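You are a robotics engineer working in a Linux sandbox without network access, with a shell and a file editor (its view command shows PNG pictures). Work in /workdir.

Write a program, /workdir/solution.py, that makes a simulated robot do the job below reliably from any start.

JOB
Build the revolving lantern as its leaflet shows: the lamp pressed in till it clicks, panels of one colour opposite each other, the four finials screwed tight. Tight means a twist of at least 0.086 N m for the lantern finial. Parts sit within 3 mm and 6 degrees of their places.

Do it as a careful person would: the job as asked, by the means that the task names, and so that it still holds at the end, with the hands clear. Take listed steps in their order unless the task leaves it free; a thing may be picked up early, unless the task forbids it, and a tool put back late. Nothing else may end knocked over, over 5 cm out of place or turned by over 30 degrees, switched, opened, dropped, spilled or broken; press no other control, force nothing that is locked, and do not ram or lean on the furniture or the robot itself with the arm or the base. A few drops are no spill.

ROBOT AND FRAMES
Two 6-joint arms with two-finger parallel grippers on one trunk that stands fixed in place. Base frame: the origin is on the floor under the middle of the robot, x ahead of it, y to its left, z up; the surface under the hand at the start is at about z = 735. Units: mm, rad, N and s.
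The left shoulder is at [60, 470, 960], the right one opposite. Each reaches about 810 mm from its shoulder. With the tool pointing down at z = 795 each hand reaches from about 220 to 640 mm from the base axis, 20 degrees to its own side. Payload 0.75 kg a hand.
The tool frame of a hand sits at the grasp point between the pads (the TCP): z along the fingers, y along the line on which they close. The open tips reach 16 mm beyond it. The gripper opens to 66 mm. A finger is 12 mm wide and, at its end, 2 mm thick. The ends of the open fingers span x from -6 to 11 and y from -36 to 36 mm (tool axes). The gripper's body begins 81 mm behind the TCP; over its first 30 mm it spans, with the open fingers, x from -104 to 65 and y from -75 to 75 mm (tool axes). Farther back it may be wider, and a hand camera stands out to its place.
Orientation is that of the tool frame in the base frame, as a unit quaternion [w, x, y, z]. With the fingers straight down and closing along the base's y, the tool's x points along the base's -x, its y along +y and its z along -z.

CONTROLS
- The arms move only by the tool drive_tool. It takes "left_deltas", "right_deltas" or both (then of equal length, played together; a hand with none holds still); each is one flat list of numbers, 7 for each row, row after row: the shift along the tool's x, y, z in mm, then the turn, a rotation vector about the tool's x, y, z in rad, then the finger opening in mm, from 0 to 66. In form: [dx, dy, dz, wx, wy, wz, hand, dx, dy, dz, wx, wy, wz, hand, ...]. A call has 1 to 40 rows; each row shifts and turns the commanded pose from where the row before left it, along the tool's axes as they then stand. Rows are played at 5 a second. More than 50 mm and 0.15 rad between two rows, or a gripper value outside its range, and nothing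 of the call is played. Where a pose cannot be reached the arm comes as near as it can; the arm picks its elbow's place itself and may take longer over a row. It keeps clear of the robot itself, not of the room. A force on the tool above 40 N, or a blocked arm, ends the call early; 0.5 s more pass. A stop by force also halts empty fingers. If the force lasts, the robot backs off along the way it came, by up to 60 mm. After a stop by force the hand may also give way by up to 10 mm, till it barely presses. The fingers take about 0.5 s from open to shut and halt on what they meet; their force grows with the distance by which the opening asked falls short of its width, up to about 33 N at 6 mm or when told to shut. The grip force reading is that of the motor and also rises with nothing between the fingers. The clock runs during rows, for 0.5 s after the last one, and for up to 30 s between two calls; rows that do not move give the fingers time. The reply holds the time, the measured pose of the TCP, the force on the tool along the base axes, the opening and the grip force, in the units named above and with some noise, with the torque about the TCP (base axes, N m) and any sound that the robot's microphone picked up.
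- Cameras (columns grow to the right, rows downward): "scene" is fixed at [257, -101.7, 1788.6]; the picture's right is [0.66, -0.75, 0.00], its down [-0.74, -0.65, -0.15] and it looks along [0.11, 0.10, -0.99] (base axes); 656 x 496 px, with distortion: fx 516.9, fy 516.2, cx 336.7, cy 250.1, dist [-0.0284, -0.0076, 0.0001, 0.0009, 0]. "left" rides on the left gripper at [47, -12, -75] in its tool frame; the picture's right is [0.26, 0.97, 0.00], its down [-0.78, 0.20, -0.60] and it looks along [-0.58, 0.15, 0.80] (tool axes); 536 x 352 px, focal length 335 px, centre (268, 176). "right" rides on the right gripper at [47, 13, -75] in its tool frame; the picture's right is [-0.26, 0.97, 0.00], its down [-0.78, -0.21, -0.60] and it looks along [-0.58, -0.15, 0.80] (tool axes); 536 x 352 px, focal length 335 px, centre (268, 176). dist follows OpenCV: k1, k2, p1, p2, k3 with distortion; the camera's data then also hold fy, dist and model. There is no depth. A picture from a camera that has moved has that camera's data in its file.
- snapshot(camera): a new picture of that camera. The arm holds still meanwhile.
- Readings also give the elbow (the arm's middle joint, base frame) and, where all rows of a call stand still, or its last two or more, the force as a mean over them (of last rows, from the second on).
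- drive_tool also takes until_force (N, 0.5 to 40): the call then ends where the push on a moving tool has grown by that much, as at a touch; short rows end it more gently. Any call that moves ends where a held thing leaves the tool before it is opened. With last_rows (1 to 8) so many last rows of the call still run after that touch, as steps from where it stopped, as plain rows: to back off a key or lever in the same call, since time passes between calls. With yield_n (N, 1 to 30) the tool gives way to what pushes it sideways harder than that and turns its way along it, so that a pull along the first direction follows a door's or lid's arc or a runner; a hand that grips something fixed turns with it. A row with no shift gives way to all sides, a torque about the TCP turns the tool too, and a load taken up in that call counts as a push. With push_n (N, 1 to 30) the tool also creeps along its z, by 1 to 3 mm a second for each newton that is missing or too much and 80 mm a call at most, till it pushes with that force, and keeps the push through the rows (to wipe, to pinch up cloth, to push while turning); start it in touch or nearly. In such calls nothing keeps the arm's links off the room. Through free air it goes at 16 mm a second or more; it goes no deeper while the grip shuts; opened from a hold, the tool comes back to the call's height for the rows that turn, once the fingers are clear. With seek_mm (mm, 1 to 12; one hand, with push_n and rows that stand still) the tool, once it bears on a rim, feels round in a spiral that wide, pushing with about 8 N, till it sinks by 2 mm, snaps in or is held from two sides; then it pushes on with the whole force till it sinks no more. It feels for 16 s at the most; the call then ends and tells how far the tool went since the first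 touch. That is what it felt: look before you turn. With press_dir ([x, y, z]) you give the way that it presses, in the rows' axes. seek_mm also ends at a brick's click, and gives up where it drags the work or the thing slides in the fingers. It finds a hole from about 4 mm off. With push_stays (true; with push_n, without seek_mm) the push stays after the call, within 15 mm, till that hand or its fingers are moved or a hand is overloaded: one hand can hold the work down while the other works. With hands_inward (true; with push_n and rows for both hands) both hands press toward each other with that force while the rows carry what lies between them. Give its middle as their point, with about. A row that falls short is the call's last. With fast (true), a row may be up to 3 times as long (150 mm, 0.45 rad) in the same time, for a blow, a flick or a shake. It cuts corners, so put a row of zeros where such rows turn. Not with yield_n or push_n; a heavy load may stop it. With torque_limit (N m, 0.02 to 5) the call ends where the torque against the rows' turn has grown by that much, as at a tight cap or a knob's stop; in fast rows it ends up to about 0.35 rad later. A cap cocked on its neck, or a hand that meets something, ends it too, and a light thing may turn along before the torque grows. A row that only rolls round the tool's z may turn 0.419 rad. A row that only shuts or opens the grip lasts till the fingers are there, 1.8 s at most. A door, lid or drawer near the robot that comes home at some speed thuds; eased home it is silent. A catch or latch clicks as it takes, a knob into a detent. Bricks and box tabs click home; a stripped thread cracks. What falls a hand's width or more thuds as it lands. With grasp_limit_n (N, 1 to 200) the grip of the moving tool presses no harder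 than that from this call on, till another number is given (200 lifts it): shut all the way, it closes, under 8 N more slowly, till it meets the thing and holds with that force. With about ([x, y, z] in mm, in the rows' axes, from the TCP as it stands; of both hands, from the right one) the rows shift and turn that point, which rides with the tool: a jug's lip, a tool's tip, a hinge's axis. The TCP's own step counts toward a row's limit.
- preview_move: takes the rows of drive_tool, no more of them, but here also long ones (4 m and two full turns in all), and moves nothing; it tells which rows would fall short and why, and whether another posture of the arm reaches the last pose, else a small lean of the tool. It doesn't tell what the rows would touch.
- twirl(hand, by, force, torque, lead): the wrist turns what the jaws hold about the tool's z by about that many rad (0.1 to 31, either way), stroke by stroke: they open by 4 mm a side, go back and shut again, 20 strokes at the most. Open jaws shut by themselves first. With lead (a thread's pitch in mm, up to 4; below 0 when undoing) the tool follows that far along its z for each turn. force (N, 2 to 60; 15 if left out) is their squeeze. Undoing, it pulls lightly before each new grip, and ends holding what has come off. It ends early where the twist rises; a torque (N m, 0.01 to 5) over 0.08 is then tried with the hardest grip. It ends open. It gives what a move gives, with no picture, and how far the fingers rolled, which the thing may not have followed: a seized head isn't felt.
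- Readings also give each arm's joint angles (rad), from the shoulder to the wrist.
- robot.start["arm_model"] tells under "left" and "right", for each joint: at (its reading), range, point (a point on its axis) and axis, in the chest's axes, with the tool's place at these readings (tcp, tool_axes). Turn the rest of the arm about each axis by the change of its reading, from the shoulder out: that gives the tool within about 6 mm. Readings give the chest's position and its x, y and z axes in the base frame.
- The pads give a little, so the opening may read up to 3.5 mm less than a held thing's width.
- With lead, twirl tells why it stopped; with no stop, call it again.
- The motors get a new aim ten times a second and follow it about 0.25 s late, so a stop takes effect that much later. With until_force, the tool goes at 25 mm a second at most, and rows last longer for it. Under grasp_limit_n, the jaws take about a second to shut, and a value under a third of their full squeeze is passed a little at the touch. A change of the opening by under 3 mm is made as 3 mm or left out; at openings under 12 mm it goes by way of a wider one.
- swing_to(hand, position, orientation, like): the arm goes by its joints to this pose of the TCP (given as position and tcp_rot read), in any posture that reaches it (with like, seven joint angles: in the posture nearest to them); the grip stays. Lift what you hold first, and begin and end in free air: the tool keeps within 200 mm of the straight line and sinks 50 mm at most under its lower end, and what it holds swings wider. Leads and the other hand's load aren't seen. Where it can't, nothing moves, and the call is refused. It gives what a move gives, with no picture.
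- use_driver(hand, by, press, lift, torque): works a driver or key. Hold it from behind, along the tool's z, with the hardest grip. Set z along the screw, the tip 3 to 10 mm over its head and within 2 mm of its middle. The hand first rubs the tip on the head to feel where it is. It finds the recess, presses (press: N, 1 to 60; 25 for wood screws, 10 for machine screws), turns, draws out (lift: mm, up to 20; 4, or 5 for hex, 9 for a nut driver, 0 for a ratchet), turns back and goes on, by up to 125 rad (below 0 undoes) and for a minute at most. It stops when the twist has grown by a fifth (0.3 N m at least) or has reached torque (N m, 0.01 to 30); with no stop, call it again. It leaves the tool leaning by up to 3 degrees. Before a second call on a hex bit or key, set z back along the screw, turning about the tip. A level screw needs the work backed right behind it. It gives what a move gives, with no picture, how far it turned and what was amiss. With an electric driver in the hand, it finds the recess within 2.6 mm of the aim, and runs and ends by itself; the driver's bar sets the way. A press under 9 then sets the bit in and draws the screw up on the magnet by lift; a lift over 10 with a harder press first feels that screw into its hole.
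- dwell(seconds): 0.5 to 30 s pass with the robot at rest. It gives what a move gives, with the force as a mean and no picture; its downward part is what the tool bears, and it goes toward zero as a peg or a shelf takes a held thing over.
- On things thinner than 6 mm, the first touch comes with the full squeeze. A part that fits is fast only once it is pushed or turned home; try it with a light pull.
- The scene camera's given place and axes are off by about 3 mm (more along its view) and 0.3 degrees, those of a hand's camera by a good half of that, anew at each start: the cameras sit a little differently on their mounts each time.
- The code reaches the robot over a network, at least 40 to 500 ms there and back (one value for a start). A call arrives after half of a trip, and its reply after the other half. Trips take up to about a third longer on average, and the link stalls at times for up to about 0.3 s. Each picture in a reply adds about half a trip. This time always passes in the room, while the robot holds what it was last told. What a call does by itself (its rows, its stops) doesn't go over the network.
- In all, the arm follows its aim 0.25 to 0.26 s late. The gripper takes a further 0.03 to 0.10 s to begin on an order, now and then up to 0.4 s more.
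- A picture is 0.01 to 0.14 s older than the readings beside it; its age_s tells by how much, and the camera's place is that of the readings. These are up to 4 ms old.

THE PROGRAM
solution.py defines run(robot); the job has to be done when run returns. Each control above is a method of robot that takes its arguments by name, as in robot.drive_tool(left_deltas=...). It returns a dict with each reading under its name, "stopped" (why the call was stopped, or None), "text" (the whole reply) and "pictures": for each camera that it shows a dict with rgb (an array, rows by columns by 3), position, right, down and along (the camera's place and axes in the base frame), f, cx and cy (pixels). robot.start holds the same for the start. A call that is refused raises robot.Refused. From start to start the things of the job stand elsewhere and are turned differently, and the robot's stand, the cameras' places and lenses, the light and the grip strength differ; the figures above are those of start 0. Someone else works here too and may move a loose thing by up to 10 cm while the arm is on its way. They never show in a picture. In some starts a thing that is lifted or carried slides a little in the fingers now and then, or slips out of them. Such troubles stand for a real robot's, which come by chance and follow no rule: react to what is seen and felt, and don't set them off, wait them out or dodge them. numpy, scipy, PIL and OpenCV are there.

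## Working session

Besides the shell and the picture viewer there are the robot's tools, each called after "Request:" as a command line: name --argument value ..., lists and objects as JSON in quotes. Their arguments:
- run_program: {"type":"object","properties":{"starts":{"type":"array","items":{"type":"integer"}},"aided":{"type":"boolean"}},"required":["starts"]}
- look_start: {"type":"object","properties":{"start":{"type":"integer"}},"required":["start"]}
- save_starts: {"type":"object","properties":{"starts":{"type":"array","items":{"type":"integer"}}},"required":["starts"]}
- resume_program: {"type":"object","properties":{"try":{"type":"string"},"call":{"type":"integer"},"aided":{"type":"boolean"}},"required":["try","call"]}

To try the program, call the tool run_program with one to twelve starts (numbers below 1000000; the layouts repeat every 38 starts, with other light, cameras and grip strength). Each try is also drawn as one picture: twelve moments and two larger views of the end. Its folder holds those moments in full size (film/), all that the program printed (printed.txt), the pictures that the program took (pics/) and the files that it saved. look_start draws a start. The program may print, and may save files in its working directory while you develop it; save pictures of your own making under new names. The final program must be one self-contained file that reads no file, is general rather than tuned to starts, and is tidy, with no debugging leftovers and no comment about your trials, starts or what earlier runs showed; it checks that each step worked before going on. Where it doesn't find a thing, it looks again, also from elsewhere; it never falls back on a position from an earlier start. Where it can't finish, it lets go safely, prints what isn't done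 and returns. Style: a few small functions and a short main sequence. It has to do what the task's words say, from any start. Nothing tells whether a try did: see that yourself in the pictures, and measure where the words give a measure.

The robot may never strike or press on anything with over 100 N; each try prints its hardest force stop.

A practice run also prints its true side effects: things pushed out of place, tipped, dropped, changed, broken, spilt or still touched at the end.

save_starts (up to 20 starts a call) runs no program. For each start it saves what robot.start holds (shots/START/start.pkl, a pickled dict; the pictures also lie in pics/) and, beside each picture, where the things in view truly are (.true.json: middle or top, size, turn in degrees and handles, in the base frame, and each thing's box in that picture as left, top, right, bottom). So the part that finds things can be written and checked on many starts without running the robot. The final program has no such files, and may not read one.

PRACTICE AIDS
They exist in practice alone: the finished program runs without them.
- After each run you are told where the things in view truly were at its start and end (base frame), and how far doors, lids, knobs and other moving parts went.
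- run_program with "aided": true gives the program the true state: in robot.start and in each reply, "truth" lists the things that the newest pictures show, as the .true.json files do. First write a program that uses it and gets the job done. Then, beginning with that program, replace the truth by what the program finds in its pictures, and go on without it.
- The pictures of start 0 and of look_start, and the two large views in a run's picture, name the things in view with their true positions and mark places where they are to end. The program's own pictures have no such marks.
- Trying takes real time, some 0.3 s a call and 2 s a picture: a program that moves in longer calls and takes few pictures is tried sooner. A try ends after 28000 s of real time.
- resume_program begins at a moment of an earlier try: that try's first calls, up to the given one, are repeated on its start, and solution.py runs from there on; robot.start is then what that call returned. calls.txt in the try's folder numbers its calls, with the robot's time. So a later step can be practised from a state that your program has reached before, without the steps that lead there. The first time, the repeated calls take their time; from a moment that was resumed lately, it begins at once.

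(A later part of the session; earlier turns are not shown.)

```bash
cd /workdir && cat src/f_arm.py src/g_world.py
```

```text
# ---------------------------------------------------------------- one arm

IN_HAND = (2, 1, 2, 1, 3, 1)


class Trouble(Exception):
    """A step went wrong and may be tried again."""


class NoWay(Trouble):
    """No way was found to do a step as things stand."""


class Arm:
    """Drives one arm in true coordinates, making up for its joints' offsets, sag and friction."""

    def __init__(self, robot, side):
        self.robot, self.side = robot, side
        self.offsets, self.mount = np.zeros(6), MOUNT[side]
        self.opening, self.held, self.grip, self.sounds = 66.0, None, None, []
        self.take_in(robot.start)
        self.anchor()

    @property
    def joints(self):
        return self.read + self.offsets

    @property
    def pose(self):
        return tool_at(self.side, self.joints)

    def solve(self, T, spare=0.0):
        """The true joint angles for a tool pose, or None if the arm can't take it."""
        q = joints_for(self.side, T)
        return q if np.all((q - self.offsets > LOWEST + spare) & (q - self.offsets < HIGHEST - spare)) else None

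    def bodies(self, q=None, opening=None):
        frames = links(self.side, self.joints if q is None else q)
        bodies = [(gripper_shape(self.side, round(opening or self.opening)), frames[6]), (FOREARM_SHAPE, frames[2])]
        return bodies + ([(self.held.kind.shape, frames[6] @ self.grip)] if self.held else [])

    def take_in(self, reply):
        w, x, y, z = reply[self.side + "_tcp_rot"]
        self.set_reading(pose(reply[self.side + "_position"], Rotation.from_quat([x, y, z, w]).as_matrix()))
        self.reply, self.width = reply, reply[self.side + "_grip_width"]
        self.sounds.append(reply.get("heard") or "")

    def set_reading(self, T):
        self.read = joints_for(self.side, T)
        if self.held:
            self.held.pose = self.pose @ self.grip

    def anchor(self):
        """Take the command to lie where it would hold the arm at its reading."""
        self.aim = self.read + lag(self.side, self.read, 0)

    def hold(self, thing):
        self.held, self.grip = thing, inv(self.pose) @ thing.pose

    def view(self):
        picture = self.robot.snapshot(camera=self.side)["pictures"][self.side]
        self.set_reading(camera_of(picture) @ inv(MOUNT[self.side]))
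        view = View(picture, self.pose @ self.mount, [(finger_shape(round(self.width)), self.pose)])
        view.blind |= view.covered(moved(self.pose, fingers(self.width, root=box(27, (4, 32), (-46, -50)))), 2)
        return view

    def check_grip(self, view, slack=IN_HAND, around=()):
        """Measure how the held thing sits, for it may have slid in the fingers."""
        found, T = best_fit(view, self.held, self.pose, slack, around, (0, 4, 8, 13, -4))
        NOTE("grip", self.held.kind.name, round(found, 2), gap(np.eye(4), inv(self.pose) @ T @ inv(self.grip)), gap(self.held.pose, T)[:3].round(1))
        if found > 0.3:
            self.held.pose = T
            self.hold(self.held)
        return found > 0.3

    def play(self, rows, **options):
        for first in range(0, len(rows), 40):
            deltas = [float(v) for row in rows[first:first + 40] for v in (*row, self.opening)]
            self.take_in(self.robot.drive_tool(**{self.side + "_deltas": deltas}, **options))
            if self.held and self.width < 0.3:
                thing, self.held = self.held, None
                thing.pose = pose(UP * (BOARD_Z - thing.heart[2])) @ thing.pose
                self.anchor()
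                raise Trouble(f"the {thing.kind.name} slipped from the {self.side} hand")
            if self.reply["stopped"] or "out of reach" in self.reply["text"]:
                self.anchor()
                return False
        return True

    def follow(self, path, trust=0.4, rest=0):
        """Go through the joint angles, one to a row. `trust` is how much of the miss is taken as lasting."""
        trail, rows, before = [self.joints] * 3 + list(path), [], tool_at(self.side, self.aim)
        for earlier, q in zip(trail, trail[3:]):
            direction = np.clip((q - earlier) / 0.003, -1, 1)
            self.aim = q - self.offsets + lag(self.side, q, direction)
            after = tool_at(self.side, self.aim)
            rows += rows_between(before, after)
            before = after
        if not self.play(rows + [np.zeros(6)] * rest):
            raise Trouble(f"the {self.side} arm was stopped: {self.reply['stopped'] or 'out of reach'}")
        self.aim += trust * (self.joints - path[-1])

    def line(self, T, step=25.0, **options):
        """Straight to a pose, `step` mm to a row."""
        start = self.pose
        move = gap(start, T)
        n = math.ceil(max(np.linalg.norm(move[:3]) / step, np.linalg.norm(move[3:]) / 0.1, 1))
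        self.follow([joints_for(self.side, nudged(start, move * (i + 1) / n)) for i in range(n)], **options)

    def settle(self, T, within=0.8, tries=4, point=(0, 0, 0)):
        """Correct the pose till a point of the tool is near where T has it."""
        for _ in range(tries):
            if np.linalg.norm(apply(self.pose, point) - apply(T, point)) < within:
                return
            self.line(T)

    def press(self, T, depth, step=8.0):
        """Aim `depth` mm below a pose, and a little inward, since a soft arm that presses down slides outward."""
        inward = unit((SHOULDER[self.side] - T[:3, 3]) * (1, 1, 0))
        self.line(pose(depth * (0.25 * inward - UP)) @ T, step, trust=0)

    def roll(self, by, pace=0.4, **options):
        """Turn the last joint, `pace` rad to a row. Gives whether it went all the way."""
        n = math.ceil(abs(by) / pace)
        self.aim[5] += by
        return self.play([(0, 0, 0, 0, 0, by / n)] * n, **options)

    def set_opening(self, opening, **options):
        self.opening = float(opening)
        self.play([np.zeros(6)] * 2, **options)


def rows_between(before, after):
    """Rows that take the commanded pose from one pose to another."""
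    move = gap(before, after)
    n = math.ceil(max(np.linalg.norm(move[:3]) / 49, np.linalg.norm(move[3:]) / 0.148, 1))
    poses = [nudged(before, move * i / n) for i in range(n + 1)]
    return [gap(np.eye(4), inv(a) @ b) for a, b in zip(poses, poses[1:])]


def joint_path(side, stations):
    """Joint angles through the stations, about a row apart."""
    path = []
    for a, b in zip(stations, stations[1:]):
        move = gap(tool_at(side, a), tool_at(side, b))
        n = math.ceil(max(np.linalg.norm(move[:3]) / 36, np.linalg.norm(move[3:]) / 0.125, *np.abs(b - a) / 0.135))
        path += [a + (b - a) * (i + 1) / n for i in range(n)]
    return path or stations[-1:]


# ---------------------------------------------------------------- the work place: what is where, and ways through it

PARKED = {"left": pointing((270, 560, 1010), 25), "right": pointing((270, -560, 1010), -25)}
SIGHT = unit([0, -0.14, 1])
SWEEP = [(350, -300), (350, -80), (550, -80), (550, -300), (380, 120), (400, 320), (560, 100), (420, -520)]


class Workshop:
    def __init__(self, robot):
        self.robot = robot
        self.arms = self.left, self.right = Arm(robot, "left"), Arm(robot, "right")
        self.things, self.bench, self.newest = [], None, None
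        self.scene_shift, self.side_fix = np.zeros(3), np.eye(4)

    def other(self, arm):
        return self.right if arm is self.left else self.left

    def resting(self, *but):
        return [t for t in self.things if t not in (*but, self.left.held, self.right.held)]

    @property
    def base(self):
        return next(t for t in self.things if t.kind is BASE)

    def loose(self, *kinds):
        """The things of these kinds that are not yet part of the lantern; one that is in a hand comes first."""
        things = [t for t in self.things if t.kind in kinds and t.seat is None]
        return sorted(things, key=lambda t: t not in (self.left.held, self.right.held))

    def mounted(self):
        return [t for t in self.things if t.seat is not None]

    def mount(self, thing, seat):
        thing.seat, thing.pose, self.newest = seat, self.base.pose @ seat, thing

    def move_lantern(self, T):
        for thing in self.mounted():
            thing.pose = T @ thing.seat

    def top_at(self, points):
        """Height of the board or the table under points."""
        p = apply(inv(self.bench.pose), points)[..., :2]
        return np.where(((p > BOARD.min(0)[:2]) & (p < BOARD.max(0)[:2])).all(-1), BOARD_Z, TABLE_Z)

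    def obstacles(self, *but):
        return [TABLE, self.bench.body, PLATFORM] + [t.body for t in self.resting(*but)]

    # -- moving

    def room(self, arm, q, obstacles, opening=None):
        return min(clearance(shape, at, obstacles) for shape, at in arm.bodies(q, opening))

    def raised(self, arm, q, height):
        """The posture q with the tool lifted to a height, and drawn in as far as that needs."""
        T = tool_at(arm.side, q)
        inward = unit((SHOULDER[arm.side] - T[:3, 3]) * (1, 1, 0))
        options = (arm.solve(pose(UP * (height - T[2, 3]) + inward * d) @ T) for d in range(0, 200, 15))
        return q if height <= T[2, 3] else next((o for o in options if o is not None), q)

    def route(self, arm, goal, obstacles):
        start = arm.joints
        ends = [(tool_at(arm.side, q)[:3, 3], self.room(arm, q, obstacles)) for q in (start, goal)]

        def clear(q, margin):
            here = tool_at(arm.side, q)[:3, 3]
            need = min(margin, *(room - 2 + margin / 160 * np.linalg.norm(here - end) for end, room in ends))
            return self.room(arm, q, obstacles) > need

        def stepped_out(q):
            options = [arm.solve(pose(step) @ tool_at(arm.side, q)) for step in circle(25, 20, 8)]
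            return max([q] + [o for o in options if o is not None], key=lambda o: self.room(arm, o, obstacles))

        for margin, detour in ((16, False), (12, True), (6, False), (6, True)):
            first, last = map(stepped_out, (start, goal)) if detour else (start, goal)
            for height in (0, 830, 870, 910, 950, 1000, 1050, 1110):
                stations = [start, first, self.raised(arm, first, height), self.raised(arm, last, height), last, goal]
                path = joint_path(arm.side, stations)
                if all(clear(q, margin) for a, b in zip([start] + path, path) for q in ((a + b) / 2, b)):
                    return path
        return None

    def travel(self, arm, T, opening=None, rest=0):
        """Take the tool to a pose by a free way; the other arm makes room if it has to."""
        goal, other = arm.solve(T, -0.02), self.other(arm)
        if goal is None:
            raise Trouble(f"the {arm.side} arm can't reach {T[:3, 3].round()}")
        if opening is not None:
            arm.opening = opening
        path = None
        if other.held or self.room(arm, goal, other.bodies()) > 25:
            path = self.route(arm, goal, self.obstacles() + other.bodies())
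        if path is None and T is not PARKED[arm.side]:
            self.park(other)
            path = self.route(arm, goal, self.obstacles() + other.bodies())
        if path is None:
            raise Trouble(f"no free way for the {arm.side} arm")
        arm.follow(path, rest=rest)

    def park(self, *arms):
        for arm in arms:
            if np.linalg.norm(gap(arm.pose, PARKED[arm.side])[:3]) > 40:
                self.travel(arm, PARKED[arm.side])

    # -- looking

    def scene_view(self, picture=None):
        picture = picture or self.robot.snapshot(camera="scene")["pictures"]["scene"]
        return View(picture, pose(self.scene_shift) @ camera_of(picture))

    def viewpoints(self, arm, point, distance, tilts=(-20, 0, 20, 40)):
        """The arm's postures in which its camera looks at a point between the open fingers."""
        for bearing, tilt in itertools.product(range(0, 360, 15), tilts):
            T = pointing(point, bearing, tilt) @ pose(-apply(arm.mount, SIGHT * distance))
            if arm.solve(T, 0.03) is not None:
                yield arm.solve(T)

    def look_at(self, point, distance, arms=None, but=()):
        """A picture of a point, from a free and unhindered viewpoint close to the arm's posture."""
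        obstacles, options = self.obstacles(), []
        aims = np.array(point) + np.vstack([circle(12, 8, 5), [0, 0, 4]])
        for arm, further in itertools.product(arms or self.arms, (0, 60, 130)):
            for q in self.viewpoints(arm, point, distance + further):
                away = np.abs(q - arm.joints) @ (1, 1, 1, 0.6, 0.6, 0.4)
                eye = (tool_at(arm.side, q) @ arm.mount)[:3, 3]
                options.append((away + further / 50 + angle(eye - point, UP) / 30, arm, q, eye))
        for allowed in (0, 3, 6):
            for _, arm, q, eye in sorted(options, key=lambda o: o[0]):
                hidden = sum(shape.hides(apply(inv(at), aims), apply(inv(at), eye)) for shape, at in self.obstacles(*but))
                if np.count_nonzero(hidden) <= allowed and self.room(arm, q, obstacles, 66) > 20:
                    self.travel(arm, tool_at(arm.side, q), None if arm.held else 66.0, rest=1)
                    return arm.view()
        raise Trouble(f"no view of {np.round(point)}")

    def known(self, *but):
        """The solids that hide what stands on the board."""
        return moved(self.bench.pose, [LEAFLET] + HOLDERS) + [s for t in self.resting(*but) for s in t.solids]

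    def candidates(self, view, thing, centre, span):
        """Poses at which the view shows something like the thing, best first."""
        level = np.r_[centre[:2], self.top_at(centre)]
        for score, T in search(view, thing.kind, thing.kind.rests, level, span, self.known(thing)):
            heart = apply(T, thing.kind.heart)
            ray = heart - view.camera[:3, 3]
            if score > 0.45:
                yield pose(ray / ray[2] * (self.top_at(heart) - level[2])) @ T

    def spot(self, view, thing, span=30):
        """Measure the thing's pose, if the view shows it near where it is thought to be."""
        guess = next(self.candidates(view, thing, thing.heart, span), None)
        if guess is None:
            return False
        trial = Thing(thing.kind, guess)
        uneven = np.ptp(self.top_at(apply(guess, thing.kind.shape.corners))) > 0
        slack = (6, 6, 5, 8, 8, 10) if uneven else (6, 6, 1, 1, 1, 10)
        found, T = best_fit(view, trial, pose(trial.heart), slack, [t.body for t in self.resting(thing)])
        if found > 0.3:
            thing.pose = T
        return found > 0.3

    def confirm(self, view, thing, enough=0.35):
        """Improve the thing's pose, if the view shows it there."""
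        found, T = best_fit(view, thing, pose(thing.heart), (3, 3, 1, 1, 1, 2), self.obstacles(thing)[1:])
        if found > enough:
            thing.pose = T
        return found > enough

    def inspect(self, thing, arms=None):
        view = self.look_at(thing.heart, 120 + 1.5 * thing.kind.shape.radius, arms, [thing])
        return self.spot(view, thing) or self.confirm(view, thing, 0.6)

    def wide_views(self, *places):
        """Views of the whole work place with the area that each serves; first those of the given places."""
        for place in places:
            yield self.look_at(place, 400), place, 150
        self.park(*self.arms)
        yield self.scene_view(), np.array([480, -60, BOARD_Z]), (260, 540)
        for x, y in SWEEP:
            place = np.array([x, y, BOARD_Z])
            yield self.look_at(place, 400), place, 160

    def locate(self, thing, arms=None):
        """Look closely at the thing; if it isn't there, hunt for it."""
        if self.inspect(thing, arms):
            return
        last = thing.pose
        for view, centre, span in self.wide_views(np.r_[thing.heart[:2], BOARD_Z]):
            for thing.pose in list(self.candidates(view, thing, centre, span))[:1]:
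                if self.inspect(thing):
                    return
        thing.pose = last
        raise Trouble(f"the {thing.kind.name} wasn't found")
```

```bash
cd /workdir && cat src/h_survey.py src/i_handle.py
```

```text
# ---------------------------------------------------------------- getting to know the place

def find_bench_and_base(shop):
    """Find the racks and the base with the scene camera."""
    for arm in shop.arms:
        arm.follow(joint_path(arm.side, [arm.joints, arm.solve(PARKED[arm.side])]))
    views = [shop.scene_view(), shop.scene_view(shop.robot.start["pictures"]["scene"])]
    hits = [(*search(v, RACKS, RACKS.rests, np.array([370, 40, BOARD_Z]), (110, 130))[0], v) for v in views]
    score, T, view = max(hits, key=lambda hit: hit[0])
    racks = Thing(RACKS, T)
    refine([view], [(racks, pose(racks.heart), (9, 9, 0.3, 0.1, 0.1, 3))], reaches=(3, 2, 2, 1.5))
    shop.bench = Thing(BENCH, racks.pose)
    shop.things = [Thing(kind, racks.pose @ T) for kind, T in RACKED]
    hits = [search(v, BASE, BASE.rests, np.array([500, -60, BOARD_Z]), (220, 340), shop.known())[0] for v in views]
    shop.things.append(Thing(BASE, max(hits, key=lambda hit: hit[0])[1]))
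    return shop.things[-1], views


def varied_viewpoints(shop, arm, point, count):
    """Postures that look at a point and differ as much as they can."""
    obstacles = shop.obstacles()
    options = [q for d in (230, 340) for q in shop.viewpoints(arm, point, d, (-25, 0, 25))]
    options = [q for q in options if abs(q[3]) < 1.2 and tool_at(arm.side, q)[2, 3] > 870
               and shop.room(arm, q, obstacles, 66) >= 30]
    chosen = [min(options, key=lambda q: np.abs(q[3::2]).sum())]
    while len(chosen) < count:
        chosen.append(max(options, key=lambda q: min(np.linalg.norm((q - c) * (1, 1, 1, 1, 1, 0.5)) for c in chosen)))
    return sorted(chosen, key=lambda q: q[5])


def sight_base(arm, base):
    """One measurement for the calibration, or None."""
    view = arm.view()
    rests = [turn("z", heading(base.pose[:3, 0]) + a) for a in range(-12, 13, 3)]
    seen = Thing(BASE, search(view, BASE, rests, base.pose[:3, 3], 70)[0][1])
    found, weights = refine([view], [(seen, pose(seen.pose[:3, 3]), (30, 30, 30, 8, 8, 8))],
                            reaches=(9, 8, 7, 6, 5, 4, 4, 3, 3, 2, 2, 1.5, 1.5, 1.5))
    spread = np.linalg.inv(weights) + np.diag([0.2] * 3 + [0.002] * 3) ** 2
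    whiten = np.linalg.cholesky(np.linalg.inv(spread)).T
    return (arm, arm.read, inv(view.camera) @ seen.pose, view.camera, whiten) if found[0] > 0.4 else None


def fit_arms(shop, sightings, rough):
    """Set the joints' offsets and the cameras' mounts that explain the sightings. Gives the base's pose and the misses."""
    spread = np.r_[10, 10, 0.5, np.radians([0.1, 0.1, 2]),
                   np.tile(np.r_[np.radians([1.5, 1, 1, 3, 3, 3]), 2, 2, 2, np.radians([0.2] * 3)], 2)]

    def misses(x):
        x = x * spread
        for arm, values in zip(shop.arms, x[6:].reshape(2, 12)):
            arm.offsets, arm.mount = values[:6], nudged(MOUNT[arm.side], values[6:])
        return np.array([whiten @ gap(camera @ seen, camera @ inv(tool_at(arm.side, read + arm.offsets) @ arm.mount)
                                      @ nudged(rough, x[:6])) for arm, read, seen, camera, whiten in sightings])

    x = least_squares(lambda x: np.r_[misses(x).ravel(), x], np.zeros(30), loss="soft_l1", f_scale=2.5).x
    return nudged(rough, x[:6] * spread[:6]), np.linalg.norm(misses(x), axis=1)


def calibrate(shop, base):
    """Learn from views of the base where the hands truly are. Gives whether the views agreed."""
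    rough, sightings = base.pose, []
    for arm in shop.arms:
        for q in varied_viewpoints(shop, arm, base.heart, 6):
            shop.travel(arm, tool_at(arm.side, q), rest=1)
            sightings += filter(None, [sight_base(arm, base)])
            if sightings:
                base.pose, misses = fit_arms(shop, sightings, rough)
        shop.park(arm)
    good = [sum(s[0] is arm and miss < 7 for s, miss in zip(sightings, misses)) for arm in shop.arms] if sightings else [0]
    if min(good) < 5:
        return False
    shop.scene_shift += base.pose[:3, 3] - rough[:3, 3]
    for thing in shop.resting(base) + [shop.bench]:
        thing.pose = pose(base.pose[:3, 3] - rough[:3, 3]) @ thing.pose
    return True


def find_loose_parts(shop):
    wanted = [ROOF, DRUM, LAMP] + [FINIAL] * 4
    for view, centre, span in shop.wide_views():
        for kind in dict.fromkeys(wanted):
            for T in list(shop.candidates(view, Thing(kind, None), centre, span)):
                thing = Thing(kind, T)
                if kind in wanted and clearance(*thing.body, [t.body for t in shop.things]) > -1 \
                        and all(np.linalg.norm(t.heart - thing.heart) > 22 for t in shop.things):
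                    shop.things.append(thing)
                    wanted.remove(kind)
        if not wanted:
            return
    raise Trouble("not found: " + ", ".join(kind.name for kind in wanted))


def sight_racks(shop):
    """Measure the racks with the left hand's camera."""
    racks = Thing(RACKS, shop.bench.pose)
    view = shop.look_at(apply(racks.pose, (110, 80, 50)), 400, [shop.left])
    racks.pose = search(view, RACKS, RACKS.rests, racks.heart, 25)[0][1]
    refine([view], [(racks, pose(racks.heart), (4, 4, 1, 0.2, 0.2, 1))])
    shop.bench.pose = racks.pose
    for thing, (_, holder) in zip(shop.things, RACKED):
        thing.pose = racks.pose @ holder
    for panel in sorted(shop.loose(PANEL), key=lambda panel: yellowness(shop, view, panel))[:2]:
        panel.red = True


def yellowness(shop, view, panel):
    """The share of yellow in what the view shows of a panel's faces."""
    face = [(x, 0, z) for x in range(-36, 37, 6) for z in range(20, 95, 6)]
    points, eye = apply(panel.pose, face), view.camera[:3, 3]
    points = points[view.sees(points)]
    for shape, at in shop.obstacles(panel):
        points = points[~shape.hides(apply(inv(at), points), apply(inv(at), eye))]
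    if len(points) < 12:
        raise Trouble("a panel's colour doesn't show")
    columns, rows = view.project(points).round().astype(int).T
    NOTE("yellow", len(points), view.colours["gold"][rows, columns].mean())
    return view.colours["gold"][rows, columns].mean()


# ---------------------------------------------------------------- taking things up and putting them down

@dataclass
class Grasp:
    arm: Arm
    tool: np.ndarray
    grip: np.ndarray
    width: float
    opening: int


def pinches(thing):
    """(point, bearing of the fingers' faces or None for any, width, cost) for the places to pinch a thing."""
    kind, along = thing.kind, thing.pose[:3, 2]
    if kind is BASE:
        walls = [thing.pose @ turn("z", a) for a in (0, 90, 180, 270)]
        return [(apply(T, (s, 50, 22)), heading(T[:3, 0]), kind.width, abs(s) / 30) for T in walls for s in (0, -18, 18)]
    if thing.upright and kind is POST:
        return [(apply(thing.pose, (0, 0, z)), heading(thing.pose[:3, k]), kind.width, abs(z - 48) / 40)
                for k in (0, 1) for z in (48, 56)]
    if thing.upright and kind is PANEL:
        return [(apply(thing.pose, (s, 0, z)), heading(thing.pose[:3, 0]), kind.width, abs(z - 55) / 40)
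                for s in (-34, 34) for z in (55, 75)]
    if thing.upright:
        return [(thing.heart, None, kind.width, 0)]
    places = [(0, kind.width)] + [(-12, 28), (9, 28), (26, 18), (47, 3), (63, 9)] * (kind is LAMP)
    return [(thing.heart + s * along, heading(along), width, abs(s) / 15) for s, width in places]


def strain(q):
    """How awkward a posture is."""
    return abs(q[3]) / 3 + abs(q[5]) / 12 + max(0, 0.4 - q[4]) * 3 + max(0, 0.95 - q[2]) * 3


def postures(thing, arm, tilts, skews, rolls):
    """(cost, pinch frame, the same without its skew, width, opening) for ways to take the thing, plainest first."""
    options = []
    for point, facing, width, cost in pinches(thing):
        ways = [(b, 0) for b in range(0, 360, 15)] if facing is None else \
            itertools.product((facing, facing + 180), skews)
        for (bearing, skew), tilt, roll in itertools.product(ways, tilts, rolls):
            frame = pointing(point, bearing + skew, tilt, roll)
            q = arm.solve(frame @ shift(z=-10))
            if q is not None:
                options.append((cost + abs(skew) / 20 + abs(tilt) / 45 + abs(roll) / 12 + strain(q), frame,
                                pointing(point, bearing, tilt, roll), width, min(66, round(width + 13 + abs(skew) / 5))))
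    return sorted(options, key=lambda o: o[0])


def grasps(shop, thing, arm, tilts, skews=(0,), rolls=(0,), obstacles=None):
    """The grasps that the arm can reach by a free approach, the plainest first."""
    obstacles = obstacles or shop.obstacles(thing)
    for _, frame, straight, width, opening in postures(thing, arm, tilts, skews, rolls):
        tips = apply(frame, box(6.3, opening / 2 + 2.2, (16, 16)))
        short = (shop.top_at(tips) + 2 - tips[:, 2]).max() / -frame[2, 2]
        for back in (max(short, 6), max(short, 13)) if short < 14.5 else ():
            if fits(arm, [frame @ shift(z=-back - d) for d in (0, 23, 46, 70)], opening, obstacles, thing):
                yield Grasp(arm, frame @ shift(z=-back), inv(straight @ shift(z=-back)) @ thing.pose, width, opening)
                break


def fits(arm, poses, opening, obstacles, thing=None):
    """Whether the arm reaches each pose with its gripper clear; only its tips may come close to a top or the thing."""
    gripper = gripper_shape(arm.side, opening)
    return all(arm.solve(T, 0.01) is not None for T in poses) and all(
        clearance(gripper, T, obstacles[2:], 5) > 4 and clearance(gripper, T, obstacles[:2], 5) > 1.2
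        and (thing is None or clearance(gripper, T, [thing.body], 5) > 1) for T in poses)


def site(shop):
    """Where the lantern is built: on the board, close to the right arm and in view of the left."""
    y = max(BOARD[0, 1] + 78, -215 - shop.bench.pose[1, 3])
    return pose(apply(shop.bench.pose, (max(BOARD[0, 0] + 78, 335 - shop.bench.pose[0, 3]), y, 0)),
                shop.bench.pose[:3, :3])


def landings(shop, thing, grasp, attitude):
    """(cost, pose) for the free, level places where the grasp can set the thing down, the handiest first."""
    arm, kind, obstacles, options = grasp.arm, thing.kind, shop.obstacles(thing), []
    spots = apply(shop.bench.pose, [(x, y, 0) for x in range(-50, 300, 25) for y in range(-720, 120, 25)])
    spots[:, 2] = shop.top_at(spots)
    obstacles += [(TOWER, site(shop))] * (arm is shop.right)
    around = obstacles[2:]
    for shape, at in around:
        spots = spots[shape.depth(apply(inv(at), spots + 8 * UP)) > 38]
    outward = (spots - SHOULDER["right"]) * (1, 1, 0)
    far = np.linalg.norm(outward, axis=1)
    for yaw in range(0, 360, 15):
        T = turn("z", yaw) @ attitude
        T = shift(*-apply(T, kind.heart)[:2], -apply(T, kind.shape.corners)[:, 2].min()) @ T
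        foot = spots[:, None] + apply(T, kind.shape.corners[::5]) + unit(apply(T, kind.shape.corners[::5])) * 12
        level = (np.ptp(shop.top_at(foot), axis=1) == 0) & (apply(inv(shop.bench.pose), foot)[..., 0].min(1) > -76)
        wrist = apply(T @ inv(grasp.grip), (0, 0, -HAND)) + spots - SHOULDER[arm.side]
        cost = np.abs(far - 370) / 70 + np.abs(spots[:, 1] + 480) / 200
        if T[2, 2] < 0.5:
            cost += np.abs(unit(outward) @ T[:3, 2] - np.where(far < 440, 1, -1))
        options += [(c, pose(s) @ T) for c, s, w in zip(cost[level], spots[level], wrist[level]) if w @ w < 592 ** 2]
    for cost, T in sorted(options, key=lambda o: o[0]):
        tool = T @ inv(grasp.grip)
        q = arm.solve(tool, 0.02)
        way = [tool, shift(z=45) @ tool, tool @ shift(z=-35), tool @ shift(z=-70)]
        if q is not None and strain(q) < 0.9 and clearance(kind.shape, T, around) > 26 \
                and clearance(kind.shape, shift(z=12) @ T, obstacles[1:2]) > 11 and fits(arm, way, grasp.opening, obstacles):
            yield cost, T


def raising_grasps(shop, thing, obstacles=None):
    """Grasps of a lying thing at half a right angle, from its top end, so that it can be set on its foot."""
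    for grasp in grasps(shop, thing, shop.right, (45, -45), obstacles=obstacles):
        if abs(angle(grasp.tool[:3, 2], -thing.pose[:3, 2]) - 45) < 9 and grasp.width == thing.kind.width:
            yield grasp


def plan_standing_up(shop, thing):
    for grasp in raising_grasps(shop, thing):
        for _, goal in landings(shop, thing, grasp, np.eye(4)):
            return grasp, goal
    return None


def any_grasps(shop, thing):
    """Grasps by either hand: first from a coarse choice of attitudes, then from a fine one."""
    widest = 90 if thing.kind is FINIAL else 45
    coarse = ((0, 15, -15, 30, -30, 45, -45, 53, -52, 60), (0, 10, -10, 20, -20, 32, -32, 45, -45, 60, -60, 75, -75, 90),
              (0, 12, -12, 24, -24))
    fine = (range(-58, 63, 4), range(-87, 88, 6), range(-32, 33, 8))
    for (tilts, skews, rolls), arm in itertools.product((coarse, fine), (shop.right, shop.left)):
        yield from itertools.islice(grasps(shop, thing, arm, tilts, [s for s in skews if abs(s) <= widest], rolls), 20)


def plan_fetching(shop, thing):
    """Any grasp, and a place from which the right arm gets on better."""
    attitude, obstacles = np.eye(4) if thing.upright else turn("y", 90), shop.obstacles(thing)
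    for grasp in any_grasps(shop, thing):
        for _, goal in itertools.islice(landings(shop, thing, grasp, attitude), 12):
            there = Thing(thing.kind, goal)
            if grasp.arm is shop.right and not there.upright:
                onward = raising_grasps(shop, there, obstacles)
            else:
                onward = grasps(shop, there, shop.right, (0, 20, -20) if grasp.arm is shop.left else (0,), obstacles=obstacles)
            if np.linalg.norm(there.heart - thing.heart) > 20 and any(onward):
                return grasp, goal
    raise NoWay(f"no way to take the {thing.kind.name}")


def reach_and_close(arm, thing, tool, width, within):
    """Go in along the fingers and shut them; if they don't meet the thing's width, go back."""
    before, opening = arm.pose, arm.opening
    try:
        arm.line(tool @ shift(z=-28))
        arm.line(tool, step=8)
        arm.settle(tool, within, 3)
        arm.set_opening(0, grasp_limit_n=thing.kind.squeeze)
        if not max(width - 6, 0.4) < arm.width < width + 9:
            raise Trouble(f"the fingers missed the {thing.kind.name}")
    except Trouble:
        arm.set_opening(opening)
        arm.line(before)
        raise


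def pick(shop, thing, grasp):
    arm, heart = grasp.arm, thing.heart
    shop.travel(arm, grasp.tool @ shift(z=-70), grasp.opening, rest=1)
    if not shop.confirm(arm.view(), thing):
        raise Trouble(f"the {thing.kind.name} isn't where it was")
    tool = pose((thing.heart - heart) * (1, 1, 0)) @ grasp.tool
    reach_and_close(arm, thing, tool, grasp.width, 1.3)
    slip = inv(arm.pose) @ tool[:, 3]
    arm.held, arm.grip = thing, shift(slip[0], 0, slip[2]) @ grasp.grip


def let_go(arm, opening, back=70):
    arm.held = None
    arm.set_opening(opening)
    arm.line(arm.pose @ shift(z=-back))


def put_down(shop, arm, T, opening):
    shop.travel(arm, shift(z=45) @ T @ inv(arm.grip), rest=1)
    before = arm.grip
    arm.check_grip(arm.view())
    tool = T @ inv(arm.grip)
    if arm.solve(tool) is None:
        tool = T @ inv(before)
    arm.line(shift(z=8) @ tool)
    arm.line(shift(z=-0.5) @ tool, step=4, trust=0)
    thing = arm.held
    let_go(arm, opening)
    thing.pose = T


def carry(shop, thing, grasp, goal):
    pick(shop, thing, grasp)
    grasp.arm.line(grasp.arm.pose @ shift(z=-70), step=15)
    put_down(shop, grasp.arm, goal, grasp.opening)


def unload(shop, arm):
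    """Set what the hand holds down at a free place."""
    thing = arm.held
    grasp = Grasp(arm, arm.pose, arm.grip, arm.width, min(66, round(arm.width + 14)))
    attitude = np.eye(4) if thing.upright and thing.kind not in (POST, PANEL) else thing.kind.rests[-1]
    for _, goal in landings(shop, thing, grasp, attitude):
        return put_down(shop, arm, goal, grasp.opening)
    raise NoWay(f"no place to put the {thing.kind.name}")


def plumb_grasp(shop, thing):
    """A grasp from straight above that will still be free when the lantern has grown, or None."""
    obstacles = shop.obstacles(thing) + [(TOWER, site(shop))] * (thing.kind in (ROOF, FINIAL))
    return next(grasps(shop, thing, shop.right, (0,), obstacles=obstacles), None) if thing.upright else None


def in_the_way(shop, thing):
    return clearance(BASE.shape, site(shop), [thing.body], 60) < 22


def next_move(shop, thing):
    """The carry that brings the thing closer to standing within the right arm's reach; None once it does."""
    if thing.upright:
        handy = angle(thing.pose[:3, 2], UP) < 4 and plumb_grasp(shop, thing) and not in_the_way(shop, thing)
        return None if handy else plan_fetching(shop, thing)
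    return plan_standing_up(shop, thing) or plan_fetching(shop, thing)


def make_handy(shop, thing):
    """Stand the thing up where the right hand can take it from straight above."""
    for arm in shop.arms:
        if arm.held:
            unload(shop, arm)
    for _ in range(6):
        shop.locate(thing)
        move = next_move(shop, thing)
        if move is None:
            return
        carry(shop, thing, *move)
    raise Trouble(f"the {thing.kind.name} didn't come to stand")


def plan_base_move(shop, base):
    for grasp in grasps(shop, base, shop.right, (0, 15, 30, -15, 45, -30), (0, 15, -15, 30, -30)):
        for yaw in sorted(range(0, 360, 90), key=lambda a: abs(wrap(a - heading(base.pose[:3, 0])))):
            goal = site(shop) @ turn("z", yaw)
            way = [shift(z=up) @ goal @ inv(grasp.grip) for up in (0, 45)]
            if fits(shop.right, way, grasp.opening, shop.obstacles(base)):
                return grasp, goal
    raise Trouble("no way to take the base")
```

```bash
cd /workdir && cat src/j_pass.py src/k_fit.py
```

```text
# ---------------------------------------------------------------- from the racks to the right hand

MEETINGS = [(400, -130, 900), (340, -130, 900), (420, -180, 900), (330, -60, 900)]


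def top_grips(kind):
    """Poses of a post or a panel in the hand that holds it by its top, the straight ones first."""
    height, yaws = (98, range(0, 360, 90)) if kind is POST else (100, (0, 180))
    return [inv(pointing((0, 0, height), yaw, tilt)) for tilt in (0, 12, -12, 24, -24) for yaw in yaws]


def meeting(shop, thing, left_grip, right_grip, opening, apart):
    """A pose of the thing at which both hands can hold it at once, or None."""
    (left, right), options = shop.arms, []
    if clearance(gripper_shape("left", opening), inv(left_grip), [(gripper_shape("right", opening), inv(right_grip))]) < apart:
        return None
    for point, yaw in itertools.product(MEETINGS, range(0, 360, 15)):
        T = pose(point) @ turn("z", yaw)
        postures_ = [arm.solve(T @ inv(grip) @ shift(z=-back), 0.1 - back / 1000)
                     for arm, grip in ((left, left_grip), (right, right_grip)) for back in (0, 70)]
        if all(q is not None for q in postures_):
            options.append((strain(postures_[0]) + strain(postures_[2]), T, postures_[0], postures_[2]))
    for _, T, left_joints, right_joints in sorted(options, key=lambda o: o[0])[:8]:
        there = left.bodies(left_joints, opening)[:2]
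        if min(clearance(*body, there) for body in right.bodies(right_joints, opening)[:2]) > apart - 1 \
                and all(clearance(*body, shop.obstacles(thing)) > 20 for body in there + [(thing.kind.shape, T)]):
            return T
    return None


def plan_passing(shop, thing, grips):
    """A grasp by the left hand from which the right hand can take the thing with one of the grips."""
    obstacles, opening = shop.obstacles(thing), thing.kind.width + 13
    for skews, tilt in itertools.product(((0,), (6, -6), (12, -12), (18, -18)), (-68, 75, -60, 68, -52, 60, -45, 52, -38)):
        for grasp in grasps(shop, thing, shop.left, (tilt,), skews):
            if fits(shop.left, [shift(z=up) @ grasp.tool for up in (15, 30)], grasp.opening, obstacles) \
                    and any(meeting(shop, thing, grasp.grip, grip, opening, 11) is not None for grip in grips):
                return grasp
    raise NoWay(f"no way to pass the {thing.kind.name} from hand to hand")


def pass_over(shop, thing, seats):
    """The left hand takes the thing by its side and gives it to the right hand, which takes it by its top."""
    (left, right), opening = shop.arms, thing.kind.width + 13

    def effort(grip):
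        ways = [right.solve(shop.base.pose @ seat @ inv(grip), 0.05) for seat in seats]
        return min([strain(q) for q in ways if q is not None], default=99) + angle(grip[:3, 2], -UP) / 20

    grips = sorted((grip for grip in top_grips(thing.kind) if effort(grip) < 9), key=effort)
    if left.held is not thing:
        pick(shop, thing, plan_passing(shop, thing, grips))
        left.line(shift(z=30) @ left.pose, step=8)
    meetings = ((grip, meeting(shop, thing, left.grip, grip, opening, apart)) for apart in (11, 7) for grip in grips)
    grip, T = next((m for m in meetings if m[1] is not None), (None, None))
    if T is None:
        raise NoWay(f"the hands can't meet at the {thing.kind.name}")
    shop.travel(left, T @ inv(left.grip))
    shop.travel(right, thing.pose @ inv(grip) @ shift(z=-60), opening, rest=1)
    if not left.check_grip(right.view(), (3, 3, 3, 1.5, 3, 1.5), left.bodies()[:1]):
        raise Trouble(f"the {thing.kind.name} doesn't show in the left hand")
    reach_and_close(right, thing, thing.pose @ inv(grip), thing.kind.width, 1)
    right.hold(thing)
    let_go(left, opening + 8)


# ---------------------------------------------------------------- fitting parts to the lantern

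ON_BOARD = (2, 2, 1.2, 0.4, 0.4, 0.7)
PECKS = [(0, 0)] * 3 + [tuple(r * circle(1, 0, 8)[k, :2]) for r in (1.3, 2.6) for k in (0, 4, 2, 6, 1, 5, 3, 7)]


def frame_of(shop):
    """The base and the parts that sit firmly on it, as one thing, and the bodies of the other things."""
    parts = [t for t in shop.mounted() if t.kind in (BASE, POST, ROOF)]
    shape = Shape([s for t in parts for s in moved(t.seat, t.kind.shape.solids)],
                  [line for t in parts for line in moved(t.seat, t.kind.shape.lines)])
    lantern = Thing(Kind("lantern", shape, BASE.marks, BASE.rests, heart=BASE.heart), shop.base.pose)
    return lantern, [t.body for t in shop.resting(*parts)]


def find_lantern(shop):
    """Measure where the lantern stands, with a free hand; if it has been moved, hunt for it."""
    lantern, before = frame_of(shop)[0], shop.base.pose
    arms = [arm for arm in shop.arms[::-1] if not arm.held][:1]
    for distance, span in ((330, 40), (480, 140)):
        view = shop.look_at(apply(before, (0, 0, 80)), distance, arms or None, but=shop.mounted())
        lantern.pose = search(view, lantern.kind, lantern.kind.rests, before[:3, 3], span)[0][1]
        lantern.pose = lantern.pose @ turn("z", 90 * round(heading((inv(lantern.pose) @ before)[:3, 0]) / 90))
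        found, T = best_fit(view, lantern, pose(lantern.heart), (5, 5, 1, 0.5, 0.5, 4), shop.obstacles(*shop.mounted()))
        if found > 0.45:
            return shop.move_lantern(T)
    raise Trouble("the lantern wasn't found")


def tool_over(shop, seat, up, aside=(0, 0)):
    return shop.base.pose @ seat @ shift(*aside, up) @ inv(shop.right.grip)


def watch(shop, seat, entry, bearing):
    """Bring the left hand's camera to look across the lantern at the seat's mouth, about along the bearing."""
    left, right = shop.arms
    around = shop.obstacles() + [body for up in (0, entry + 30)
                                 for body in right.bodies(joints_for("right", tool_over(shop, seat, up)))]
    mouth = apply(shop.base.pose @ seat, (0, 0, entry + 15))
    options = [(abs(wrap(heading(tool_at("left", q)[:3, 2]) - bearing)) / 20 + strain(q) + d / 50, q)
               for d in (220, 270, 330) for q in shop.viewpoints(left, mouth, d, (15, 30, 42))]
    for _, q in sorted(options, key=lambda o: o[0] + angle(tool_at("left", o[1])[:3, 2], UP) / 20):
        if shop.room(left, q, around, 66) >= 30:
            return shop.travel(left, tool_at("left", q), 66.0)
    raise Trouble("no view from the side")


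def measure(shop):
    """Fit the part in the right hand, and the lantern, to new pictures by both hands."""
    arm, (lantern, around) = shop.right, frame_of(shop)
    own, side = arm.view(), shop.left.view()
    side.hand += arm.bodies()[:1]
    part, size = Thing(arm.held.kind, arm.held.pose), arm.held.kind.shape.radius
    side.camera = shop.side_fix @ side.camera
    found, seen = best_fit(side, lantern, pose(lantern.heart), (4, 4, 2, 0.7, 0.7, 2), around + [part.body])
    if found < 0.4:
        raise Trouble("the lantern isn't where it was")
    lantern.pose = shift(*seen[:2, 3], BOARD_Z) @ turn("z", heading(seen[:3, 0]))
    side.camera = lantern.pose @ inv(seen) @ side.camera
    found, _ = refine([own, side], [(part, arm.pose, (1.5, 0.5, 2, size / 90, size / 25, size / 70)),
                                    (lantern, pose(lantern.heart), ON_BOARD)], around, (3, 2, 2, 1.5, 1.5))
    if found[0] < 0.3:
        raise Trouble(f"the {part.kind.name} sits askew in the hand")
    shop.side_fix = side.camera @ inv(shop.left.pose @ shop.left.mount)
    arm.held.pose = part.pose
    arm.hold(arm.held)
    shop.move_lantern(lantern.pose)


def height_over(shop, seat):
    """How far the highest corner of the held part's foot is above its place."""
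    corners = shop.right.held.kind.shape.corners
    foot = corners[corners[:, 2] < corners[:, 2].min() + 0.1]
    height = (apply(inv(shop.base.pose @ seat) @ shop.right.held.pose, foot) - foot)[:, 2].max()
    NOTE("height", round(height, 1), gap(tool_over(shop, seat, 0), shop.right.pose))
    return height


def easiest(shop, seat, step):
    """The seat, turned by so many steps that it suits the right arm best."""
    def effort(seat):
        q = shop.right.solve(tool_over(shop, seat, 0))
        return 99 if q is None else strain(q)

    return min((seat @ turn("z", a) for a in range(0, 360, step)), key=effort)


def lower_home(shop, seat):
    """Lower the part till it bears on its seat; if it sticks, press a little harder. Gives whether it got there."""
    for depth in (2, 5):
        shop.right.press(tool_over(shop, seat, 0), depth)
        measure(shop)
        if height_over(shop, seat) < 2.5:
            return True
    return False


def press_home(shop, seat):
    """Press harder and harder till a click is heard. Gives whether it was."""
    arm = shop.right
    for depth in range(2, 19, 2):
        if any("snap" in sound or "click" in sound for sound in arm.sounds):
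            return True
        arm.press(tool_over(shop, seat, 0), depth, step=4)
        NOTE("press", depth, gap(tool_over(shop, seat, 0), arm.pose))
    return False


def set_in(shop, seat, entry, finish=lower_home, bearing=-60, above=30, dodge=0):
    """Feel the part in the right hand into its seat, which it begins to enter `entry` mm above it.

    It comes down `dodge` mm beside its line and goes in only once both cameras show it in the seat's mouth.
    """
    arm, probe = shop.right, min(6, entry + 1.5)
    shop.travel(arm, tool_over(shop, seat, entry + above, (0, dodge)))
    watch(shop, seat, entry, bearing)
    measure(shop)
    arm.sounds.clear()
    if dodge:
        arm.line(tool_over(shop, seat, entry + 5, (0, dodge)), step=10)
        measure(shop)
        arm.settle(tool_over(shop, seat, entry + 5, (0, dodge)), 1, 2, arm.grip[:3, 3])
    for aside in PECKS:
        arm.line(tool_over(shop, seat, entry + 5, aside), step=6)
        measure(shop)
        arm.settle(tool_over(shop, seat, entry + 4, aside), 1.3, 2, arm.grip[:3, 3])
        arm.line(tool_over(shop, seat, entry - probe, aside), step=3, trust=0)
        NOTE("peck", np.round(aside, 1), gap(tool_over(shop, seat, entry - probe), arm.pose))
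        measure(shop)
        if height_over(shop, seat) < entry - min(probe, entry) / 2 and finish(shop, seat):
            return
    arm.line(tool_over(shop, seat, entry + above), step=10)
    raise Trouble(f"the {arm.held.kind.name} didn't go in")


def check_seated(shop, part):
    found, T = best_fit(shop.right.view(), part, pose(part.heart), (2, 2, 1, 2, 2, 2), shop.obstacles(part)[1:])
    NOTE("left", part.kind.name, round(found, 2), gap(part.pose, T))
    if found < 0.3:
        part.seat = None
        raise Trouble(f"the {part.kind.name} didn't stay in its place")


def release(shop, seat, back=60):
    """Take the push off the part, leave it in its seat and see that it stays there."""
    arm, part = shop.right, shop.right.held
    arm.line(arm.pose, trust=0)
    shop.mount(part, seat)
    let_go(arm, min(66, part.kind.width + 13), back)
    part.pose = shop.base.pose @ seat
    check_seated(shop, part)
```

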